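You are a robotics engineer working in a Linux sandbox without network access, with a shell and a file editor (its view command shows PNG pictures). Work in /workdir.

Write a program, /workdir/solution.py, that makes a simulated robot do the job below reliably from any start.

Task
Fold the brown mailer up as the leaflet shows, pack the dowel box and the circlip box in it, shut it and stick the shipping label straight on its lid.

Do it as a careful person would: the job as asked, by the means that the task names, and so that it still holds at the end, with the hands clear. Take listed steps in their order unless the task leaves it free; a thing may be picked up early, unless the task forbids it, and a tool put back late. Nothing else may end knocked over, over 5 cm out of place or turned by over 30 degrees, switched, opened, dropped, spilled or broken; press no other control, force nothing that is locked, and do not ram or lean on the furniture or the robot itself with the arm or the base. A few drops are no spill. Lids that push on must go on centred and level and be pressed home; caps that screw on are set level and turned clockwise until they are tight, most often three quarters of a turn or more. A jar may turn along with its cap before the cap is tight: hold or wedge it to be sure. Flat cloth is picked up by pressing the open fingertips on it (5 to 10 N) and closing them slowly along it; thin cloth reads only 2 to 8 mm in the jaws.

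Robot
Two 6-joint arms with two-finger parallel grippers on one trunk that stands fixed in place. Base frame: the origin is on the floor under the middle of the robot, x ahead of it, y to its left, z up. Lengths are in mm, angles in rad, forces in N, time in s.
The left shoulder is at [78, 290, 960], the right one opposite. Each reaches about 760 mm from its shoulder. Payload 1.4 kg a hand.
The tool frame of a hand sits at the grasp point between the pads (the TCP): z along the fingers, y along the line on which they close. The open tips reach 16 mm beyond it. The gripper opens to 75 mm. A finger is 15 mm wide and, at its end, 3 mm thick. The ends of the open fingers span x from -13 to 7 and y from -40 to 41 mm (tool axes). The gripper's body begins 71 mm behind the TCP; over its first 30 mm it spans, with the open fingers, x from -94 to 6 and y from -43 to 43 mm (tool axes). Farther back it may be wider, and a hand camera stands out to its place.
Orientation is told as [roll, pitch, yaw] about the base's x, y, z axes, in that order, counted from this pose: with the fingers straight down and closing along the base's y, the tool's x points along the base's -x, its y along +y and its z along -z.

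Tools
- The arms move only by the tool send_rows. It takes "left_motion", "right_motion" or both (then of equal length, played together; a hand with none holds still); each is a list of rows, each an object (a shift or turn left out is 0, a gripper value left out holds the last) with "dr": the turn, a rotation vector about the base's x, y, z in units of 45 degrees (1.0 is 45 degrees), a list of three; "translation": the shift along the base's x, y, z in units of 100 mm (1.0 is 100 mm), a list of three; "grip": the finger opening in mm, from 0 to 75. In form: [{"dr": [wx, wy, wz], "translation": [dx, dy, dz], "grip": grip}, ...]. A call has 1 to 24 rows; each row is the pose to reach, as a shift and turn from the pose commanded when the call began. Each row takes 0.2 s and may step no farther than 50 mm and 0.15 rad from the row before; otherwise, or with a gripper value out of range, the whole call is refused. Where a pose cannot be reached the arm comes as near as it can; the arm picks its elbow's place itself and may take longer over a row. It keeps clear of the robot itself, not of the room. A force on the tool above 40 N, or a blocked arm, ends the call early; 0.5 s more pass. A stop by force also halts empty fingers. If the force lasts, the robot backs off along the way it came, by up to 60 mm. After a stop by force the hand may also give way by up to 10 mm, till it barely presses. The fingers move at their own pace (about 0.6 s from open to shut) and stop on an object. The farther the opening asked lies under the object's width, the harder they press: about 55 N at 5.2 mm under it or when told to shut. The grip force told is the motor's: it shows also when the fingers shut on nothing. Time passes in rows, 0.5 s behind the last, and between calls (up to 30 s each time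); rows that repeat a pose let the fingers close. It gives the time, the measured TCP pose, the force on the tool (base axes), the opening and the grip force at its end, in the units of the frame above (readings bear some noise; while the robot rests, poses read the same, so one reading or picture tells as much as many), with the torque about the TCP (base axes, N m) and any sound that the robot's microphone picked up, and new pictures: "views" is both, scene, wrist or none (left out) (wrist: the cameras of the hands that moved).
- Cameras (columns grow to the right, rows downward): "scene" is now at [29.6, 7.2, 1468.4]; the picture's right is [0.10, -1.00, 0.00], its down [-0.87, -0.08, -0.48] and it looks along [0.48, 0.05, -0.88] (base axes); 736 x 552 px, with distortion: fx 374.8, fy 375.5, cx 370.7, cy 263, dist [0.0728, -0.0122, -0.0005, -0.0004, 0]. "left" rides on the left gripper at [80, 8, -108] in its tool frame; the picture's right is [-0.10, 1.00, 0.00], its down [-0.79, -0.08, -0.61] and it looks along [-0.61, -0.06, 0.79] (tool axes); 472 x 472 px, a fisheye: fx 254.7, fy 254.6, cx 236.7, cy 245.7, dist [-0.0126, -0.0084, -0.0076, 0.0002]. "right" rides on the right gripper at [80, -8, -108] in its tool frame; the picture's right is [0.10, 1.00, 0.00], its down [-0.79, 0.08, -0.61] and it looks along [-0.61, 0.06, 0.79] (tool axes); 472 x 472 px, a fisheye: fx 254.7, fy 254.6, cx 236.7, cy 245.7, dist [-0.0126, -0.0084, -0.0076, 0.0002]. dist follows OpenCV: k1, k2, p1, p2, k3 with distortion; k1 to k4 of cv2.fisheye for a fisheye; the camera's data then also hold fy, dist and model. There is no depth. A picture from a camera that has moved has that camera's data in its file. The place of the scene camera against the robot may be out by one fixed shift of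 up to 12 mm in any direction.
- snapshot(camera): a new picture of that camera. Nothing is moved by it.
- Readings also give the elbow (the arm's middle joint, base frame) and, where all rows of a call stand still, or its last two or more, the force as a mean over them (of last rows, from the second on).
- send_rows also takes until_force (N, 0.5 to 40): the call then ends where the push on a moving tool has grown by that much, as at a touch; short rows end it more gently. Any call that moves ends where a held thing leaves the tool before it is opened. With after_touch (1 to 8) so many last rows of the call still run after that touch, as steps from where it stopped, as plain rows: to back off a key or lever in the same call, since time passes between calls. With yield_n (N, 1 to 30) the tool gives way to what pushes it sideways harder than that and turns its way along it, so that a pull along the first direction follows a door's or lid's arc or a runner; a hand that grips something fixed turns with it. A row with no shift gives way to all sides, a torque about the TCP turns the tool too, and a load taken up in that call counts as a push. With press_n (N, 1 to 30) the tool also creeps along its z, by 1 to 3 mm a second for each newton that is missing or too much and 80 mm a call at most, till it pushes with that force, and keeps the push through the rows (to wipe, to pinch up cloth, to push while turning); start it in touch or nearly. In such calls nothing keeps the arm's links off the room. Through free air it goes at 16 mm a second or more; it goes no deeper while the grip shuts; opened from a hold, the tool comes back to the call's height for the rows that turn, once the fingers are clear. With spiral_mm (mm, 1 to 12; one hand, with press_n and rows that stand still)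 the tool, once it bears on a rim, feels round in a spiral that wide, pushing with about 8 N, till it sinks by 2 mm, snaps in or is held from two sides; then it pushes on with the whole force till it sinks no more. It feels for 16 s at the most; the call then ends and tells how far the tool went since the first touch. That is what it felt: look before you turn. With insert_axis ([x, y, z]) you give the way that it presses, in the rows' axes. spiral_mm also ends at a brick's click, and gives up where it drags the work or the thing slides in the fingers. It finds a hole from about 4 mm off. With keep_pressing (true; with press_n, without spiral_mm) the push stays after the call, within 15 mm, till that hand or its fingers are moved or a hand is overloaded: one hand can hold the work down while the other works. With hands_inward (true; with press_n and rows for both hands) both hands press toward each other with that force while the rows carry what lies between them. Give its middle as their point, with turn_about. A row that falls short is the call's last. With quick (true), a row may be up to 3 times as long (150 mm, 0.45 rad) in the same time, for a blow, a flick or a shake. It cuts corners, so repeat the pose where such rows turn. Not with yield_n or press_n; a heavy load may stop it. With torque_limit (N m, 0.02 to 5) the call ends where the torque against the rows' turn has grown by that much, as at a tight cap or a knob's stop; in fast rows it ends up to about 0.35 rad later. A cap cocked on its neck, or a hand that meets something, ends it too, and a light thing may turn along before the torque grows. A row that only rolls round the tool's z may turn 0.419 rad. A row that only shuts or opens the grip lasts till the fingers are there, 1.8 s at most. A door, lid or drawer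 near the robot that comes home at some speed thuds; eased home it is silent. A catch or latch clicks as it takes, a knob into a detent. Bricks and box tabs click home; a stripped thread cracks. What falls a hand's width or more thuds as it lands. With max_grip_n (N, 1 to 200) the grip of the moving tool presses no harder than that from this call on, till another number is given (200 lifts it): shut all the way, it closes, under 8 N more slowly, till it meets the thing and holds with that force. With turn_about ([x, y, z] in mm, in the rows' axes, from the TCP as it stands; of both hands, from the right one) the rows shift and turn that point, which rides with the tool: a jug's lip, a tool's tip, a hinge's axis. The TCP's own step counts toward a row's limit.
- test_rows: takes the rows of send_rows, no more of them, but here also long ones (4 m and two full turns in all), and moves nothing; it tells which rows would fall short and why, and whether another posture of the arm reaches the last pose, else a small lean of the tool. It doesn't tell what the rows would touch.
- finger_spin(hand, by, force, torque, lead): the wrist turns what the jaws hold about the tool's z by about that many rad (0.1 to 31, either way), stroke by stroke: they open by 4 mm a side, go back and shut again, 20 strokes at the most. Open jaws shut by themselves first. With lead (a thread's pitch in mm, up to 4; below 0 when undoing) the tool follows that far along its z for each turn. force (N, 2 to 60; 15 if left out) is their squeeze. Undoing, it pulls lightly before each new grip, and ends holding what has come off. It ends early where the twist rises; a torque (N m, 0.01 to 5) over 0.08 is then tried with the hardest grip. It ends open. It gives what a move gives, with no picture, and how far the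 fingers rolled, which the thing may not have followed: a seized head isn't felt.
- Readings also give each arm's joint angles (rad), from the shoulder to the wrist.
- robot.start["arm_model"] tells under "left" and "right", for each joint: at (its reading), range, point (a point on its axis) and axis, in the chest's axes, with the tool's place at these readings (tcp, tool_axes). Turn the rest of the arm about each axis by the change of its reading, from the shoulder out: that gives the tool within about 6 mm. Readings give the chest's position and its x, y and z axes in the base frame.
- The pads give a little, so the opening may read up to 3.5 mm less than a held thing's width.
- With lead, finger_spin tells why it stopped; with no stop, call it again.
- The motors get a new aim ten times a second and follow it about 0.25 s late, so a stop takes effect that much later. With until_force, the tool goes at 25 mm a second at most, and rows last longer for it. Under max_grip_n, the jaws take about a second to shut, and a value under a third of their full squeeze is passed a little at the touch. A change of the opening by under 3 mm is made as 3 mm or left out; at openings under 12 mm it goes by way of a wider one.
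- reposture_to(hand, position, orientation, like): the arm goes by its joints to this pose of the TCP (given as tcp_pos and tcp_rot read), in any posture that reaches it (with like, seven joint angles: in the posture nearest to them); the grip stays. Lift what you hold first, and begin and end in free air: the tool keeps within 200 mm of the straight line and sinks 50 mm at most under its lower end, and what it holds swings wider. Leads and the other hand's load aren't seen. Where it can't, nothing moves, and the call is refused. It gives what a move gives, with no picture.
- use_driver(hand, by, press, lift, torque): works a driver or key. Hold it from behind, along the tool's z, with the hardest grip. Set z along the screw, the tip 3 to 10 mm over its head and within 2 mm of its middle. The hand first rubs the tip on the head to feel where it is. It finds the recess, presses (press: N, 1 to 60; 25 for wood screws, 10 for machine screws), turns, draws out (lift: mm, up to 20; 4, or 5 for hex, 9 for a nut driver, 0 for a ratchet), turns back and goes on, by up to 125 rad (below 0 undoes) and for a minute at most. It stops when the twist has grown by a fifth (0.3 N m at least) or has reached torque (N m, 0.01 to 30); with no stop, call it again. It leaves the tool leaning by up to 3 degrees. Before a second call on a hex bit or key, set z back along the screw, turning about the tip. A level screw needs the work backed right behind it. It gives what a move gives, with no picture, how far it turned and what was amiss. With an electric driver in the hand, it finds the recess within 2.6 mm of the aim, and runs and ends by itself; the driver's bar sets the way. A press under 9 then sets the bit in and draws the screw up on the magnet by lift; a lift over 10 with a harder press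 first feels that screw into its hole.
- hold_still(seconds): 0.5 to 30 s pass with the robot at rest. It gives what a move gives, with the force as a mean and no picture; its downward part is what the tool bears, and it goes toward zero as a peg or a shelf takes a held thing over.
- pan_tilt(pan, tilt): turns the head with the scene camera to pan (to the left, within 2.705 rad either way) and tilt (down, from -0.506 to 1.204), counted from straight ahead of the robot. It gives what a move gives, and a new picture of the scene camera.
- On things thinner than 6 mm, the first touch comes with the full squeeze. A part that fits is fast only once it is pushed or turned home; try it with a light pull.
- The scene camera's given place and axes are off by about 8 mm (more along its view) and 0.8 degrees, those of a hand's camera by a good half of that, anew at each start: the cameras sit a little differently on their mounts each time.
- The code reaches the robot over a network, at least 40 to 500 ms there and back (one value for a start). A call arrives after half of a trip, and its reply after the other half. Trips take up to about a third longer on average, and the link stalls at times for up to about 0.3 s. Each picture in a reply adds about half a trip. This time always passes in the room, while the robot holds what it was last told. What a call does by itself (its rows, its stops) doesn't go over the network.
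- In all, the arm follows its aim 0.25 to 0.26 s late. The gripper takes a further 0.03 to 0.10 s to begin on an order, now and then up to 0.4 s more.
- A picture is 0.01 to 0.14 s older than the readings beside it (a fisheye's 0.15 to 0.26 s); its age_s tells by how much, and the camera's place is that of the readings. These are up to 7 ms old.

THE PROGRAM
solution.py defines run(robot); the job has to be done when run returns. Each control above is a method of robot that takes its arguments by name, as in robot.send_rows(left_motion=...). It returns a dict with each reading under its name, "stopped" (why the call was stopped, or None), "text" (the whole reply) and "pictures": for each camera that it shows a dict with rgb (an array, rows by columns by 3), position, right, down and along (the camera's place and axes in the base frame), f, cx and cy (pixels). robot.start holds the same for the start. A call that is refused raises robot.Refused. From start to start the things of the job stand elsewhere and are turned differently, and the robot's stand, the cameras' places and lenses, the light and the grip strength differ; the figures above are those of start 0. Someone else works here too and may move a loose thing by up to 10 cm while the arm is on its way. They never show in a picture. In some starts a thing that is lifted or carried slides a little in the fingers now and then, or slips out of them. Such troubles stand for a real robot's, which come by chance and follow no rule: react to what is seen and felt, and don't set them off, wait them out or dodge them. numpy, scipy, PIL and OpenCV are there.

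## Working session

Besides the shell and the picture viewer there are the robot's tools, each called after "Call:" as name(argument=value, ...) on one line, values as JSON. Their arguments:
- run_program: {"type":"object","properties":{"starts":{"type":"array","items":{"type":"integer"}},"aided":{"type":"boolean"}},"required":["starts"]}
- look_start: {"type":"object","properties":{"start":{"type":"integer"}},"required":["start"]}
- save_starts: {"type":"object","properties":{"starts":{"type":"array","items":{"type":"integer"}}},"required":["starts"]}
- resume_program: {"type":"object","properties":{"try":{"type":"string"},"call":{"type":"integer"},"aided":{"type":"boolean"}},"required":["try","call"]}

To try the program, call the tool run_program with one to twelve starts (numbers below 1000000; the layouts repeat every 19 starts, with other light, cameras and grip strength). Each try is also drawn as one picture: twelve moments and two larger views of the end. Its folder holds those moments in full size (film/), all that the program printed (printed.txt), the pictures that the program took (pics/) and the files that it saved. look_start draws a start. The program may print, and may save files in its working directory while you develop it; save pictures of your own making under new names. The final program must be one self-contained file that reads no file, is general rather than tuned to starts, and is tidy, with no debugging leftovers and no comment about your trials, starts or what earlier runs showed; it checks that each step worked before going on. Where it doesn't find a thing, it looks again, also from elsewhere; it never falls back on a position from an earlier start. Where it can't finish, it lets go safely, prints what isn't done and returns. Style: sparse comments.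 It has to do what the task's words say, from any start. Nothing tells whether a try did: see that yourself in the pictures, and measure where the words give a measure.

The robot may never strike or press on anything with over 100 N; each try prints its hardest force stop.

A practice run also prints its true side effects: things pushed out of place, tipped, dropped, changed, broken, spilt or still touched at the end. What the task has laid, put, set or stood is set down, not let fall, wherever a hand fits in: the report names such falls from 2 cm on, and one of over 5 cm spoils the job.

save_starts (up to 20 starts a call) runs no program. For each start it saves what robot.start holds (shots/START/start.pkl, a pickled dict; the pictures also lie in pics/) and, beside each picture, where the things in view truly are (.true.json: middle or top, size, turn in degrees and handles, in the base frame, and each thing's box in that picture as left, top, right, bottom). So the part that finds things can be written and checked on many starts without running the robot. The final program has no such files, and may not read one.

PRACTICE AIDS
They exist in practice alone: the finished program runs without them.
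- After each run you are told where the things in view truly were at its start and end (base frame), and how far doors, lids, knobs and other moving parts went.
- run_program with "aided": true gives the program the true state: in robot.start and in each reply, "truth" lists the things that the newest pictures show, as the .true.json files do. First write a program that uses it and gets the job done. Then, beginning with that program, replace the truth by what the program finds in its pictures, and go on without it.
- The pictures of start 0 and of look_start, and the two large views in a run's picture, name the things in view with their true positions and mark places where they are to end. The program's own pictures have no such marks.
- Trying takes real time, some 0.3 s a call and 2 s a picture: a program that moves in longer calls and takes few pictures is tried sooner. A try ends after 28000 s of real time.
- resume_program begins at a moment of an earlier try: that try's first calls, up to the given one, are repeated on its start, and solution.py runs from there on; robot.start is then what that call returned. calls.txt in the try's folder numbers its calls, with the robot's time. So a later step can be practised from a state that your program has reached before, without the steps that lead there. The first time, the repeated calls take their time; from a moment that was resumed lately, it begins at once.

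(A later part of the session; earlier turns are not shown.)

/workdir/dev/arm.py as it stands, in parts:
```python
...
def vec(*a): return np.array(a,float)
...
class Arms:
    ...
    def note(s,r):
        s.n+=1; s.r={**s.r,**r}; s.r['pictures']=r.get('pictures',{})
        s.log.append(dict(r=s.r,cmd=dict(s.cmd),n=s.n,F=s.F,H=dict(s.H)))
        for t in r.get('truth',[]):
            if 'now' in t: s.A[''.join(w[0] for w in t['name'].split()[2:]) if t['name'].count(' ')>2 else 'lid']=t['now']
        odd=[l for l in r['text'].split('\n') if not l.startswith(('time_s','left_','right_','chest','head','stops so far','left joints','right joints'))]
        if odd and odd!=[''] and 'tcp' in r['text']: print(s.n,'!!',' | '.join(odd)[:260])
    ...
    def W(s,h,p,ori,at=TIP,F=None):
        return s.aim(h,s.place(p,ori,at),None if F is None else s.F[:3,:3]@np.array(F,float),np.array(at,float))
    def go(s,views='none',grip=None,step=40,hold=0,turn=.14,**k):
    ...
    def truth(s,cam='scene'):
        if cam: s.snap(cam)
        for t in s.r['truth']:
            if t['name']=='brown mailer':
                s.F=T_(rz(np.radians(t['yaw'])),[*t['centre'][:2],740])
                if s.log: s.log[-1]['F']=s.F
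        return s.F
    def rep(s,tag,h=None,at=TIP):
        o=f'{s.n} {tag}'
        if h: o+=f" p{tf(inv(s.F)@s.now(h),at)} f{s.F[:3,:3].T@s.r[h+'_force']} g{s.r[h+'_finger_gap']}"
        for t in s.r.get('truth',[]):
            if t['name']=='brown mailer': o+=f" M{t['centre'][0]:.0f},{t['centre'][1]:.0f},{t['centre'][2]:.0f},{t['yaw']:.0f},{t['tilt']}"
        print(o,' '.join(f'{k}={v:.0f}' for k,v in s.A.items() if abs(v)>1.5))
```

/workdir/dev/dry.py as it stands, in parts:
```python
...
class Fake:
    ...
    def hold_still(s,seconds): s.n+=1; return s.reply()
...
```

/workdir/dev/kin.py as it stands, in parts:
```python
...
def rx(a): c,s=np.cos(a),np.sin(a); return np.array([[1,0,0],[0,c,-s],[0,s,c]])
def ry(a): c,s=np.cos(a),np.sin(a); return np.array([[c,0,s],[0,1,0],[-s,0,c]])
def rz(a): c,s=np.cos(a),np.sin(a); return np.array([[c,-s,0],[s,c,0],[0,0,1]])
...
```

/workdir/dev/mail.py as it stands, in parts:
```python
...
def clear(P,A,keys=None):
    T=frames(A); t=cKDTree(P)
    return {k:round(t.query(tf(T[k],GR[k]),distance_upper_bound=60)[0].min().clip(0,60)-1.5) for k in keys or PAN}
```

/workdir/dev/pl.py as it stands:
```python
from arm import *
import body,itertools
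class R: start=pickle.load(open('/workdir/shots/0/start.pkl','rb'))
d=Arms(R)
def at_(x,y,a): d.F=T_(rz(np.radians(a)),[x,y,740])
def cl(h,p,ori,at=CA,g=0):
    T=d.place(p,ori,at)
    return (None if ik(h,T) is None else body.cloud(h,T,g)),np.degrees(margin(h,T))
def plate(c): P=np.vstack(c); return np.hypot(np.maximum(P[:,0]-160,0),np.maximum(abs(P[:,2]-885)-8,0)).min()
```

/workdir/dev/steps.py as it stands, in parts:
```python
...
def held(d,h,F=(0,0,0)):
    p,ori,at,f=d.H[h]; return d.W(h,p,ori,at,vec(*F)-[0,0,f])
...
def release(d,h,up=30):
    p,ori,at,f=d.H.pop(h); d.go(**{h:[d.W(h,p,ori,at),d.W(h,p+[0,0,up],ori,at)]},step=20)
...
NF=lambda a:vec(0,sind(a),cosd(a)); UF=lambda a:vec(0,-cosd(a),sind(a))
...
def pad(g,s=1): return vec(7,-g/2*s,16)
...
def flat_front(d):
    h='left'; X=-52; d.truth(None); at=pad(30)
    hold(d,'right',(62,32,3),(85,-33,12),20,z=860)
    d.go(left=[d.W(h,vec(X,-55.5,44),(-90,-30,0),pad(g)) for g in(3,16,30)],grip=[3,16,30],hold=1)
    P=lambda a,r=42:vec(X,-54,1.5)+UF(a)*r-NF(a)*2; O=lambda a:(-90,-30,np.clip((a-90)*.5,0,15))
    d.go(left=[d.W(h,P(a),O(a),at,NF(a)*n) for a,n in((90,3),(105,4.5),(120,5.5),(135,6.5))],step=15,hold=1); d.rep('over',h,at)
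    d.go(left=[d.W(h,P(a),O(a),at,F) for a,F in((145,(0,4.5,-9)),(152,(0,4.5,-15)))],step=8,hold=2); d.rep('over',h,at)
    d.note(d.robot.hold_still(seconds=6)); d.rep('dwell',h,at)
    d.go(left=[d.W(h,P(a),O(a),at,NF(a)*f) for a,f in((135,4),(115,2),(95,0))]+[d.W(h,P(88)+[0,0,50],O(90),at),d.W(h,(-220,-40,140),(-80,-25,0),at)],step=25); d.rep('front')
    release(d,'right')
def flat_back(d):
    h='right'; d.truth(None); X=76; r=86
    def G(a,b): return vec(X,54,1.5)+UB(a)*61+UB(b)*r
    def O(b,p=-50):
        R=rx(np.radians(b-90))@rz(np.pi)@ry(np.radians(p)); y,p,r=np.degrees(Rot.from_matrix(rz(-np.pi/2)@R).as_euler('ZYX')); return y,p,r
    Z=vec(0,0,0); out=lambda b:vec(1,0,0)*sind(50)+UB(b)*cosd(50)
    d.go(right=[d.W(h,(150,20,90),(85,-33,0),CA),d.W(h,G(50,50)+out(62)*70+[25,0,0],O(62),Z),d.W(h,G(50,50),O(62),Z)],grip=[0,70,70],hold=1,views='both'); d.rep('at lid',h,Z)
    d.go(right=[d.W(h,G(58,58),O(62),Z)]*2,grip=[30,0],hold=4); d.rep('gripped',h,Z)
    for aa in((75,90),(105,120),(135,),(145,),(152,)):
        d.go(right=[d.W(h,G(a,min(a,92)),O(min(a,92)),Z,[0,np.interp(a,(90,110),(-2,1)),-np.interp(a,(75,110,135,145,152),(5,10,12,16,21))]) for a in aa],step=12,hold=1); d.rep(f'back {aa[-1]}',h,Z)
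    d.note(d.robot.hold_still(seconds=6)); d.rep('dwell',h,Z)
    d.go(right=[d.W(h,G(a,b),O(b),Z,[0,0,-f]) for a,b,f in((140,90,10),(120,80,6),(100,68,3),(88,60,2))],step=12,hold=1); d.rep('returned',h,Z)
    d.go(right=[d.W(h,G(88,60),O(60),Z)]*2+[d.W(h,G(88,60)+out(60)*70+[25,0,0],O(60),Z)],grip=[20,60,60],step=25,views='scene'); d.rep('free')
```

Call:
run_program(starts=[0], aided=true)

```text
start 0: the program ran to its end; ended at 101 s after 36 calls; force stops 0; side effects: none; picture: runs/044_start0/film.png
truly, at the start (base frame, mm): brown mailer middle [323.0, 43.0, 741.0], turned -91.0 degrees; dowel box middle [564.0, -256.0, 748.0], turned -102.0 degrees; brown mailer inside top [327.0, 42.0, 743.0], turned -91.0 degrees; circlip box middle [464.0, -216.0, 749.0], turned -3.0 degrees; shipping label middle [511.0, 326.0, 815.0], turned -60.0 degrees; brown mailer left outer wall middle [325.0, 162.0, 741.0], turned to -0.0 degrees (shut 90.0, open 0.0); brown mailer left wall top middle [326.0, 195.0, 741.0], turned to 0.0 degrees (shut 90.0, open 0.0); brown mailer left front ear middle [242.0, 153.0, 741.0], turned to -0.0 degrees (shut 90.0, open 0.0); brown mailer left inner wall middle [326.0, 229.0, 741.0], turned to 0.0 degrees (shut 90.0, open 0.0); brown mailer left back ear middle [408.0, 150.0, 741.0], turned to 0.0 degrees (shut 90.0, open 0.0); brown mailer front wall middle [239.0, 44.0, 741.0], turned to 0.0 degrees (shut 90.0, open 0.0); brown mailer back wall middle [408.0, 41.0, 741.0], turned to -0.0 degrees (shut 90.0, open 0.0); brown mailer left lid wing middle [493.0, 139.0, 741.0], turned to 0.0 degrees (shut 90.0, open 0.0); brown mailer lid middle [491.0, 40.0, 741.0], turned to -0.0 degrees (shut 90.0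, open 0.0); brown mailer right front ear middle [238.0, -65.0, 741.0], turned to -0.0 degrees (shut 90.0, open 0.0); brown mailer right outer wall middle [321.0, -76.0, 741.0], turned to -0.0 degrees (shut 90.0, open 0.0)
truly, at the end (base frame, mm): brown mailer middle [363.0, 61.0, 742.0], turned -117.0 degrees; dowel box middle [564.0, -256.0, 748.0], turned -102.0 degrees; brown mailer inside top [367.0, 59.0, 743.0], turned -117.0 degrees; circlip box middle [464.0, -216.0, 749.0], turned -3.0 degrees; shipping label middle [511.0, 326.0, 815.0], turned -60.0 degrees; brown mailer right lid wing middle [451.0, -94.0, 806.0], turned to 0.2 degrees (shut 90.0, open 0.0); brown mailer left inner wall middle [446.0, 227.0, 742.0], turned to -0.0 degrees (shut 90.0, open 0.0); brown mailer right back ear middle [384.0, -71.0, 758.0], turned to 0.1 degrees (shut 90.0, open 0.0); brown mailer left front ear middle [357.0, 185.0, 770.0], turned to -12.8 degrees (shut 90.0, open 0.0); brown mailer left wall top middle [431.0, 198.0, 742.0], turned to 0.3 degrees (shut 90.0, open 0.0); brown mailer left outer wall middle [416.0, 167.0, 742.0], turned to 0.1 degrees (shut 90.0, open 0.0); label feeder middle [549.0, 348.0, 777.0], turned -60.0 degrees; brown mailer lid middle [495.0, -5.0, 805.0], turned to -1.1 degrees (shut 90.0, open 0.0); brown mailer tuck flap middle [554.0, -35.0, 849.0], turned to -0.0 degrees (shut 90.0, open 0.0); brown mailer right wall top middle [295.0, -76.0, 742.0], turned to 0.2 degrees (shut 90.0, open 0.0); brown mailer right inner wall middle [280.0, -106.0, 742.0], turned to -0.0 degrees (shut 90.0, open 0.0)
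truly, parts that move: brown mailer left outer wall turns from 90 (shut) to 0 (open) degrees: -0 at the start, -0 to 0.6 on the way, 0.1 at the end; brown mailer left wall top turns from 90 (shut) to 0 (open) degrees: 0 at the start, 0 to 0.4 on the way, 0.3 at the end; brown mailer left front ear turns from 90 (shut) to 0 (open) degrees: -0 at the start, -28.5 to -0 on the way, -12.8 at the end; brown mailer left inner wall turns from 90 (shut) to 0 (open) degrees: 0 at the start, 0 to 0 on the way, -0 at the end; brown mailer left back ear turns from 90 (shut) to 0 (open) degrees: 0 at the start, 0 to 0.1 on the way, 0.1 at the end; brown mailer front wall turns from 90 (shut) to 0 (open) degrees: 0 at the start, 0 to 147.2 on the way, 86.9 at the end; brown mailer back wall turns from 90 (shut) to 0 (open) degrees: -0 at the start, -0 to 90.7 on the way, 34.7 at the end; brown mailer left lid wing turns from 90 (shut) to 0 (open) degrees: 0 at the start, 0 to 0.1 on the way, 0.1 at the end
2 dragged M356,59,742,-113,0 
6 hold 0.2 p[18.9 91.2 -1.7] f[ 1.8  0.2 20.4] g0.0 M356,59,742,-113,0 
9 pick p[ -50.9 -108.5   17.3] f[-0.6 -5.5 -2. ] g30.5 M358,59,746,-114,4 bw=4
10 walk p[ -55.4 -108.6   21.7] f[-0.2 -7.4 -0.3] g30.5 M360,60,745,-115,4 bw=4 fw=2
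11 up p[-59.3 -84.2  97.6] f[-0.9 -5.1  0.8] g30.2 M367,57,769,-115,30 bw=30 fw=6
12 up p[-52.7  61.9 157.5] f[ 0.2 -2.8  0.2] g30.0 M409,37,795,-115,91 bw=91 fw=5
13 grip p[-48.8  58.8 149.2] f[-0.7  0.3  1.9] g2.4 M408,38,795,-115,89 bw=89 fw=2
16 down p[-50.7 -12.1 124.7] f[1.1 0.8 4. ] g2.4 M378,52,784,-114,51 bw=50 fw=38
17 down p[-50.8 -52.   43.1] f[ 1.  -0.2  2.1] g2.4 M359,60,742,-114,1 bw=33 fw=88
20 hold 2.7 p[64.7 35.5  0.8] f[ 0.7  0.6 21.2] g0.0 M359,60,742,-114,1 bw=33 fw=88
22 over p[-51.9 -19.7  36. ] f[ 0.2 -3.1  3. ] g29.8 M363,61,741,-116,0 bw=35 fw=131
23 over p[-53.4 -12.3  26.6] f[ 0.7 -4.1 13.7] g29.5 M363,61,741,-116,0 lfe=-23 rfe=-23 bw=35 fw=145
24 dwell p[-53.4 -11.5  25.3] f[-0.3 -3.  11.6] g29.5 M363,61,741,-117,0 lfe=-28 rfe=-28 bw=35 fw=147
25 front M363,61,741,-117,0 lfe=-13 rfe=-13 bw=35 fw=87
27 at lid p[ 78.2 146.1 116.9] f[ 0.2 -0.7  0.7] g69.8 M363,61,742,-117,0 lfe=-13 rfe=-13 bw=35 fw=87
28 gripped p[ 76.  132.2 125.3] f[0.  0.  0.1] g0.0 M363,61,742,-117,0 lfe=-13 rfe=-13 bw=35 fw=87
29 back 90 p[104.2  32.7 111. ] f[ 0.5  0.1 -0.5] g0.0 M363,61,742,-117,0 lfe=-13 rfe=-13 bw=35 fw=87
30 back 120 p[121.9  10.7  90.8] f[0.3 0.9 0.2] g0.0 M363,61,742,-117,0 lfe=-13 rfe=-13 bw=35 fw=87
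31 back 135 p[128.6  -2.1  79.6] f[-0.1  0.2  0.1] g0.0 M363,61,742,-117,0 lfe=-13 rfe=-13 bw=35 fw=87
32 back 145 p[147.2 -16.   56.9] f[-1.1  0.4 -0.8] g0.0 M363,61,742,-117,0 lfe=-13 rfe=-13 bw=35 fw=87
clamp right 1.14
33 back 152 p[159.9 -23.4  44. ] f[-0.3  0.1  0.2] g0.0 M363,61,742,-117,0 lfe=-13 rfe=-13 bw=35 fw=87
34 dwell p[159.9 -23.4  44. ] f[-0.  -0.1  0.5] g0.0 M363,61,742,-117,0 lfe=-13 rfe=-13 bw=35 fw=87
35 returned p[ 80.2  97.5 128.9] f[ 0.9 -0.9 -0.4] g0.0 M363,61,742,-117,0 lfe=-13 rfe=-13 bw=35 fw=87
36 free M363,61,742,-117,0 lfe=-13 rfe=-13 bw=35 fw=87
real 112
```

```bash
cd /workdir; cat > /tmp/q.py <<'E'
import sys; sys.path.insert(0,'/workdir/dev')
from pl import *
from steps import *
import mail
Z=vec(0,0,0)
def G(a,b,X=76,r=86): return vec(X,54,1.5)+UB(a)*61+UB(b)*r
def O(b,p=-50):
    R=rx(np.radians(b-90))@rz(np.pi)@ry(np.radians(p)); return tuple(np.degrees(Rot.from_matrix(rz(-np.pi/2)@R).as_euler('ZYX')))
for M in((363,61,-117),(354,52,-112),(385,52,-112),(354,0,-112)):
  at_(*M)
  for p in(-50,-65):
    o=f'{M} p{p}:'
    for b in(40,50,60,70):
        c,m=cl('right',G(35,35),O(b,p),Z,72)
        if c is None: o+=' x'; continue
        P=tf(inv(d.F),np.vstack(c)); k=mail.clear(P,dict(bw=35,fw=87),['lid','tf','rlw','rbe']); o+=f'  b{b} m{m:.0f} {list(k.values())} low{P[:,2].min():.0f}'
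    print(o)
E
python /tmp/q.py
```

```text
(363, 61, -117) p-50:  b40 m23 [33, 28, 33, 58] low45  b50 m29 [29, 16, 30, 58] low48  b60 m35 [24, 4, 26, 58] low52  b70 m42 [19, -1, 21, 57] low57
(363, 61, -117) p-65:  b40 m19 [33, 29, 33, 58] low38  b50 m24 [30, 18, 31, 58] low35  b60 m29 [25, 8, 27, 58] low32  b70 m35 [20, 0, 23, 58] low32
(354, 52, -112) p-50:  b40 m22 [33, 28, 33, 58] low45  b50 m28 [29, 16, 30, 58] low48  b60 m33 [24, 4, 26, 58] low52  b70 m39 [19, -1, 21, 57] low57
(354, 52, -112) p-65:  b40 m17 [33, 29, 33, 58] low38  b50 m21 [30, 18, 31, 58] low35  b60 m26 [25, 8, 27, 58] low32  b70 m31 [20, 0, 23, 58] low32
(385, 52, -112) p-50:  b40 m6 [33, 28, 33, 58] low45  b50 m28 [29, 16, 30, 58] low48  b60 m33 [24, 4, 26, 58] low52  b70 m39 [19, -1, 21, 57] low57
(385, 52, -112) p-65:  b40 m16 [33, 29, 33, 58] low38  b50 m21 [30, 18, 31, 58] low35  b60 m26 [25, 8, 27, 58] low32  b70 m30 [20, 0, 23, 58] low32
(354, 0, -112) p-50:  b40 m12 [33, 28, 33, 58] low45  b50 m27 [29, 16, 30, 58] low48  b60 m32 [24, 4, 26, 58] low52  b70 m37 [19, -1, 21, 57] low57
(354, 0, -112) p-65:  b40 m14 [33, 29, 33, 58] low38  b50 m18 [30, 18, 31, 58] low35  b60 m22 [25, 8, 27, 58] low32  b70 m26 [20, 0, 23, 58] low32
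```

```bash
cd /workdir; python - <<'E'
s=open('/workdir/dev/steps.py').read()
s=s.replace("d.W(h,G(50,50)+out(62)*70+[25,0,0],O(62),Z),d.W(h,G(50,50),O(62),Z)],grip=[0,70,70],hold=1,views='both')","d.W(h,G(37,37)+out(42)*70+[25,0,0],O(42),Z),d.W(h,G(37,37),O(42),Z)],grip=[0,70,70],hold=1,views='wrist')")
s=s.replace("d.W(h,G(58,58),O(62),Z)]*2,grip=[30,0]","d.W(h,G(42,42),O(42),Z)]*2,grip=[30,0]").replace("for aa in((75,90),(105,120),(135,)","for aa in((58,75,90),(105,120),(135,)")
open('/workdir/dev/steps.py','w').write(s)
E
cat > solution.py <<'E'
import sys; sys.path.insert(0,'/workdir/dev')
from steps import *
@wrap
def run(d):
    flat_back(d)
E
python dev/dry.py 044 26 2>&1 | tail -5
```

```text
restored 0.0 26 /workdir/runs/044_start0/cmd.pkl
clamp right 1.14
real 5
dry ok 36 calls 17 s
```

Call:
resume_program(try="044_start0", call=26, aided=true)

```text
start 0: the program ran to its end; ended at 103 s after 10 calls; force stops 0; side effects: none; picture: runs/045_start0/film.png
truly, at the start (base frame, mm): brown mailer middle [323.0, 43.0, 741.0], turned -91.0 degrees; dowel box middle [564.0, -256.0, 748.0], turned -102.0 degrees; brown mailer inside top [327.0, 42.0, 743.0], turned -91.0 degrees; circlip box middle [464.0, -216.0, 749.0], turned -3.0 degrees; shipping label middle [511.0, 326.0, 815.0], turned -60.0 degrees; brown mailer left outer wall middle [325.0, 162.0, 741.0], turned to -0.0 degrees (shut 90.0, open 0.0); brown mailer left wall top middle [326.0, 195.0, 741.0], turned to 0.0 degrees (shut 90.0, open 0.0); brown mailer left front ear middle [242.0, 153.0, 741.0], turned to -0.0 degrees (shut 90.0, open 0.0); brown mailer left inner wall middle [326.0, 229.0, 741.0], turned to 0.0 degrees (shut 90.0, open 0.0); brown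 mailer left back ear middle [408.0, 150.0, 741.0], turned to 0.0 degrees (shut 90.0, open 0.0); brown mailer front wall middle [239.0, 44.0, 741.0], turned to 0.0 degrees (shut 90.0, open 0.0); brown mailer back wall middle [408.0, 41.0, 741.0], turned to -0.0 degrees (shut 90.0, open 0.0); brown mailer left lid wing middle [493.0, 139.0, 741.0], turned to 0.0 degrees (shut 90.0, open 0.0); brown mailer lid middle [491.0, 40.0, 741.0], turned to -0.0 degrees (shut 90.0, open 0.0); brown mailer right front ear middle [238.0, -65.0, 741.0], turned to -0.0 degrees (shut 90.0, open 0.0); brown mailer right outer wall middle [321.0, -76.0, 741.0], turned to -0.0 degrees (shut 90.0, open 0.0)
truly, at the end (base frame, mm): brown mailer middle [329.0, 91.0, 741.0], turned -120.0 degrees; dowel box middle [564.0, -256.0, 748.0], turned -102.0 degrees; brown mailer inside top [332.0, 89.0, 743.0], turned -120.0 degrees; circlip box middle [464.0, -216.0, 749.0], turned -3.0 degrees; shipping label middle [511.0, 326.0, 815.0], turned -60.0 degrees; brown mailer right lid wing middle [374.0, -49.0, 832.0], turned to -0.6 degrees (shut 90.0, open 0.0); brown mailer left inner wall middle [421.0, 253.0, 742.0], turned to -0.2 degrees (shut 90.0, open 0.0); brown mailer left wall top middle [405.0, 224.0, 742.0], turned to -0.1 degrees (shut 90.0, open 0.0); brown mailer tuck flap middle [432.0, 32.0, 911.0], turned to -0.0 degrees (shut 90.0, open 0.0); brown mailer left lid wing middle [472.0, 124.0, 832.0], turned to 0.1 degrees (shut 90.0, open 0.0); brown mailer left front ear middle [329.0, 215.0, 770.0], turned to -12.7 degrees (shut 90.0, open 0.0); brown mailer left outer wall middle [388.0, 194.0, 742.0], turned to 0.2 degrees (shut 90.0, open 0.0); brown mailer right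 back ear middle [342.0, -42.0, 760.0], turned to 0.4 degrees (shut 90.0, open 0.0); brown mailer lid middle [423.0, 37.0, 832.0], turned to 43.5 degrees (shut 90.0, open 0.0); brown mailer left back ear middle [449.0, 147.0, 760.0], turned to 0.0 degrees (shut 90.0, open 0.0); label feeder middle [549.0, 348.0, 777.0], turned -60.0 degrees
truly, parts that move: brown mailer left outer wall turns from 90 (shut) to 0 (open) degrees: -0 at the start, -0 to 0.8 on the way, 0.2 at the end; brown mailer left wall top turns from 90 (shut) to 0 (open) degrees: 0 at the start, -0.1 to 0.4 on the way, -0.1 at the end; brown mailer left front ear turns from 90 (shut) to 0 (open) degrees: -0 at the start, -28.5 to -0 on the way, -12.7 at the end; brown mailer left inner wall turns from 90 (shut) to 0 (open) degrees: 0 at the start, -0.2 to 0 on the way, -0.2 at the end; brown mailer left back ear turns from 90 (shut) to 0 (open) degrees: 0 at the start, 0 to 0.1 on the way, 0 at the end; brown mailer front wall turns from 90 (shut) to 0 (open) degrees: 0 at the start, 0 to 147.2 on the way, 86.5 at the end; brown mailer back wall turns from 90 (shut) to 0 (open) degrees: -0 at the start, -0 to 90.7 on the way, 43.4 at the end; brown mailer left lid wing turns from 90 (shut) to 0 (open) degrees: 0 at the start, 0 to 0.1 on the way, 0.1 at the end
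restored 0.0 26 /workdir/runs/044_start0/cmd.pkl
27 at lid p[ 75.7 174.1  91. ] f[-0.7  0.2 -0.1] g70.1 M363,61,742,-117,0 bw=35 lfe=-13
28 gripped p[ 76.7 164.7  96.6] f[ 0.9 -0.4  0.8] g2.4 M363,61,743,-117,1 lid=2 bw=41 lfe=-13
29 back 90 p[ 76.4  46.7 146.7] f[0.3 2.1 7.6] g2.4 M340,75,741,-115,0 lid=12 bw=76 lfe=-13
30 back 120 p[ 76.4  35.6 144.6] f[ 2.   1.7 13.1] g2.4 M344,77,742,-118,0 lid=22 bw=74 lfe=-13 rfe=-13
31 back 135 p[ 77.5  40.  138.4] f[ 1.9  4.2 12.5] g2.4 M349,78,742,-120,0 rlw=2 lid=39 bw=61 lfe=-13 rfe=-13
32 back 145 p[104.2  12.5  87.9] f[-0.7  2.5  6. ] g2.4 M288,86,770,-123,31 rlw=-2 lid=94 bw=31 lfe=-13 rwt=-2 rfe=-13
clamp right 1.14
33 back 152 p[104.9  11.5  86.9] f[-0.2  1.  12.1] g2.4 M287,86,770,-122,31 rlw=-2 lid=95 bw=30 lfe=-13 rwt=-2 rfe=-13
34 dwell p[104.7  10.7  86.9] f[-0.8  2.1 10.9] g2.4 M286,85,770,-122,31 lid=95 bw=30 lfe=-13 rwt=-2 rfe=-13 fw=86
35 returned p[ 83.1  98.2 126.2] f[ 0.8 -0.5 -0.9] g2.2 M329,93,794,-121,23 lid=40 bw=43 lfe=-13 rwt=-2 rfe=-13 fw=86
36 free M329,91,741,-120,0 lid=44 bw=43 lfe=-13 rwt=-2 rfe=-13 fw=86
real 46
```

```bash
cd /workdir; python - <<'E'
s=open('/workdir/dev/steps.py').read()
s=s.replace("""+[d.W(h,P(88)+[0,0,50],O(90),at),d.W(h,(-220,-40,140),(-80,-25,0),at)],step=25); d.rep('front')
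    release(d,'right')""",""",step=25); d.rep('front')
    d.truth(None); p=vec(X,-57,42); o=(-90,-30,4)
    d.go(left=[d.W(h,p,o,pad(g)) for g in(30,15,3)],grip=[30,15,0],hold=3)
    d.H[h]=(p,o,CA,10); d.go(left=held(d,h),step=8); d.rep('L holds',h,CA)
    release(d,'right')""")
a=s.index("    for aa in((58,75,90)"); b=s.index("    d.note(d.robot.hold_still(seconds=6)); d.rep('dwell',h,Z)")
s=s[:a]+'''    for aa in(((55,55,-3,-1.5),(70,70,-3,-3),(85,85,-2.5,-5),(97,97,-1.5,-7)),((110,98,-3.5,-13),(125,96,-1,-16)),((138,94,1,-16),),((149,92,2,-20),)):
        d.go(right=[d.W(h,G(a,b),O(b),Z,[0,y,z]) for a,b,y,z in aa],step=12,hold=1); d.rep(f'back {G(*aa[-1][:2])}',h,Z)
'''+s[b:]
open('/workdir/dev/steps.py','w').write(s)
E
cat > solution.py <<'E'
import sys; sys.path.insert(0,'/workdir/dev')
from steps import *
@wrap
def run(d):
    h='left'; X=-52; at=pad(30); P=lambda a,r=42:vec(X,-54,1.5)+UF(a)*r-NF(a)*2; O=lambda a:(-90,-30,np.clip((a-90)*.5,0,15))
    d.go(left=[d.W(h,P(a),O(a),at,NF(a)*f) for a,f in((135,4),(115,2),(95,0))],step=25); d.rep('front')
    d.truth(None); p=vec(X,-57,42); o=(-90,-30,4)
    d.go(left=[d.W(h,p,o,pad(g)) for g in(30,15,3)],grip=[30,15,0],hold=3)
    d.H[h]=(p,o,CA,10); d.go(left=held(d,h),step=8); d.rep('L holds',h,CA)
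    release(d,'right')
    flat_back(d)
E
python dev/dry.py 044 24 2>&1 | tail -5
```

```text
restored 0.0 24 /workdir/runs/044_start0/cmd.pkl
real 4
dry ok 37 calls 22 s
```

Call:
resume_program(try="044_start0", call=24, aided=true)

```text
start 0: the program ran to its end; ended at 104 s after 13 calls; force stops 0; side effects: mb mailer front is still touched; picture: runs/046_start0/film.png
truly, at the start (base frame, mm): brown mailer middle [323.0, 43.0, 741.0], turned -91.0 degrees; dowel box middle [564.0, -256.0, 748.0], turned -102.0 degrees; brown mailer inside top [327.0, 42.0, 743.0], turned -91.0 degrees; circlip box middle [464.0, -216.0, 749.0], turned -3.0 degrees; shipping label middle [511.0, 326.0, 815.0], turned -60.0 degrees; brown mailer left outer wall middle [325.0, 162.0, 741.0], turned to -0.0 degrees (shut 90.0, open 0.0); brown mailer left wall top middle [326.0, 195.0, 741.0], turned to 0.0 degrees (shut 90.0, open 0.0); brown mailer left front ear middle [242.0, 153.0, 741.0], turned to -0.0 degrees (shut 90.0, open 0.0); brown mailer left inner wall middle [326.0, 229.0, 741.0], turned to 0.0 degrees (shut 90.0, open 0.0); brown mailer left back ear middle [408.0, 150.0, 741.0], turned to 0.0 degrees (shut 90.0, open 0.0); brown mailer front wall middle [239.0, 44.0, 741.0], turned to 0.0 degrees (shut 90.0, open 0.0); brown mailer back wall middle [408.0, 41.0, 741.0], turned to -0.0 degrees (shut 90.0, open 0.0); brown mailer left lid wing middle [493.0, 139.0, 741.0], turned to 0.0 degrees (shut 90.0, open 0.0); brown mailer lid middle [491.0, 40.0, 741.0], turned to -0.0 degrees (shut 90.0, open 0.0); brown mailer right front ear middle [238.0, -65.0, 741.0], turned to -0.0 degrees (shut 90.0, open 0.0); brown mailer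 right outer wall middle [321.0, -76.0, 741.0], turned to -0.0 degrees (shut 90.0, open 0.0)
truly, at the end (base frame, mm): brown mailer middle [364.0, 61.0, 742.0], turned -116.0 degrees; dowel box middle [564.0, -256.0, 748.0], turned -102.0 degrees; brown mailer inside top [368.0, 59.0, 743.0], turned -116.0 degrees; circlip box middle [464.0, -216.0, 749.0], turned -3.0 degrees; shipping label middle [511.0, 326.0, 815.0], turned -60.0 degrees; brown mailer front wall middle [314.0, 86.0, 772.0], turned to 86.5 degrees (shut 90.0, open 0.0); brown mailer left front ear middle [356.0, 185.0, 770.0], turned to -12.9 degrees (shut 90.0, open 0.0); brown mailer right lid wing middle [406.0, -70.0, 843.0], turned to -0.8 degrees (shut 90.0, open 0.0); brown mailer left outer wall middle [416.0, 168.0, 742.0], turned to 0.0 degrees (shut 90.0, open 0.0); brown mailer left wall top middle [431.0, 199.0, 742.0], turned to 0.3 degrees (shut 90.0, open 0.0); brown mailer back wall middle [416.0, 36.0, 772.0], turned to 82.4 degrees (shut 90.0, open 0.0); brown mailer left back ear middle [468.0, 131.0, 770.0], turned to -13.1 degrees (shut 90.0, open 0.0); brown mailer left inner wall middle [445.0, 228.0, 742.0], turned to -0.0 degrees (shut 90.0, open 0.0); brown mailer tuck flap middle [493.0, -2.0, 906.0], turned to -0.0 degrees (shut 90.0, open 0.0); brown mailer right back ear middle [373.0, -64.0, 770.0], turned to -13.1 degrees (shut 90.0, open 0.0); brown mailer right front ear middle [262.0, -9.0, 770.0], turned to -12.9 degrees (shut 90.0, open 0.0)
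truly, parts that move: brown mailer left outer wall turns from 90 (shut) to 0 (open) degrees: -0 at the start, -0 to 0.6 on the way, 0 at the end; brown mailer left wall top turns from 90 (shut) to 0 (open) degrees: 0 at the start, 0 to 0.4 on the way, 0.3 at the end; brown mailer left front ear turns from 90 (shut) to 0 (open) degrees: -0 at the start, -28.5 to -0 on the way, -12.9 at the end; brown mailer left inner wall turns from 90 (shut) to 0 (open) degrees: 0 at the start, 0 to 0 on the way, -0 at the end; brown mailer left back ear turns from 90 (shut) to 0 (open) degrees: 0 at the start, -30 to 0.1 on the way, -13.1 at the end; brown mailer front wall turns from 90 (shut) to 0 (open) degrees: 0 at the start, 0 to 147.2 on the way, 86.5 at the end; brown mailer back wall turns from 90 (shut) to 0 (open) degrees: -0 at the start, -0 to 149.1 on the way, 82.4 at the end; brown mailer left lid wing turns from 90 (shut) to 0 (open) degrees: 0 at the start, 0 to 0.1 on the way, 0.1 at the end
restored 0.0 24 /workdir/runs/044_start0/cmd.pkl
25 front M363,61,741,-117,0 fw=87 lfe=-13 bw=35 rfe=-13
27 L holds p[-51.9 -57.1  41.6] f[ 1.3 -0.8 10.5] g2.4 M363,61,741,-116,0 fw=87 lfe=-13 bw=35 rfe=-13
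29 at lid p[ 74.5 170.   90.5] f[ 1.1 -2.   1.3] g70.1 M363,61,742,-116,0 fw=87 lfe=-13 bw=35 rfe=-13
30 gripped p[ 75.  162.8  96.4] f[-0.   0.8 -0.2] g2.2 M363,61,742,-116,0 fw=87 lfe=-13 bw=40 rfe=-13
31 back [ 76.   36.1 147.4] p[ 77.6  36.7 146.1] f[2.3 1.2 7. ] g2.2 M364,61,741,-116,0 fw=86 lfe=-13 bw=94 rfe=-13 lid=4
32 back [ 76.  10. 137.] p[ 79.5   6.5 131.6] f[ 0.9 -1.4 13.5] g2.4 M364,61,741,-116,0 fw=86 lfe=-13 bw=128 rfe=-13 lid=-32
33 back [ 76.    2.7 128.1] p[ 80.    2.1 124.7] f[ 1.8 -2.1 16.4] g2.2 M364,61,741,-116,0 rbe=-3 fw=86 lfe=-13 bw=138 rfe=-13 lid=-44 lbe=-3
34 back [ 76.   -1.3 118.9] p[ 82.3   2.1 116.2] f[ 4.  -2.5 20.9] g2.2 M364,61,741,-116,0 rbe=-10 fw=86 lfe=-13 bw=142 rfe=-13 lid=-48 lbe=-10
35 dwell p[ 80.8   0.3 114.9] f[ 4.  -2.2 17. ] g2.2 M364,61,741,-116,0 rbe=-30 fw=86 lfe=-13 bw=149 rfe=-13 lid=-56 lbe=-30
36 returned p[ 75.9  95.8 135.7] f[-0.8 -0.6  1.1] g2.2 M364,61,741,-116,0 rbe=-13 fw=86 lfe=-13 bw=92 rfe=-13 lid=-31 lbe=-13
37 free M364,61,742,-116,0 rbe=-13 fw=86 lfe=-13 bw=82 rfe=-13 lid=-31 lbe=-13
real 55
```

```bash
cd /workdir; ls; ls dev; cat solution.py
```

```text
dev
mont.py
pics
runs
shots
show.py
solution.py
start0
v
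__pycache__
arm.py
body.py
cal0.pkl
drv0.py
dry.py
exp.py
flat.py
geo.py
kin.py
mail.py
pl.py
seen.py
steps.py
import sys; sys.path.insert(0,'/workdir/dev')
from steps import *
@wrap
def run(d):
    h='left'; X=-52; at=pad(30); P=lambda a,r=42:vec(X,-54,1.5)+UF(a)*r-NF(a)*2; O=lambda a:(-90,-30,np.clip((a-90)*.5,0,15))
    d.go(left=[d.W(h,P(a),O(a),at,NF(a)*f) for a,f in((135,4),(115,2),(95,0))],step=25); d.rep('front')
    d.truth(None); p=vec(X,-57,42); o=(-90,-30,4)
    d.go(left=[d.W(h,p,o,pad(g)) for g in(30,15,3)],grip=[30,15,0],hold=3)
    d.H[h]=(p,o,CA,10); d.go(left=held(d,h),step=8); d.rep('L holds',h,CA)
    release(d,'right')
    flat_back(d)
```

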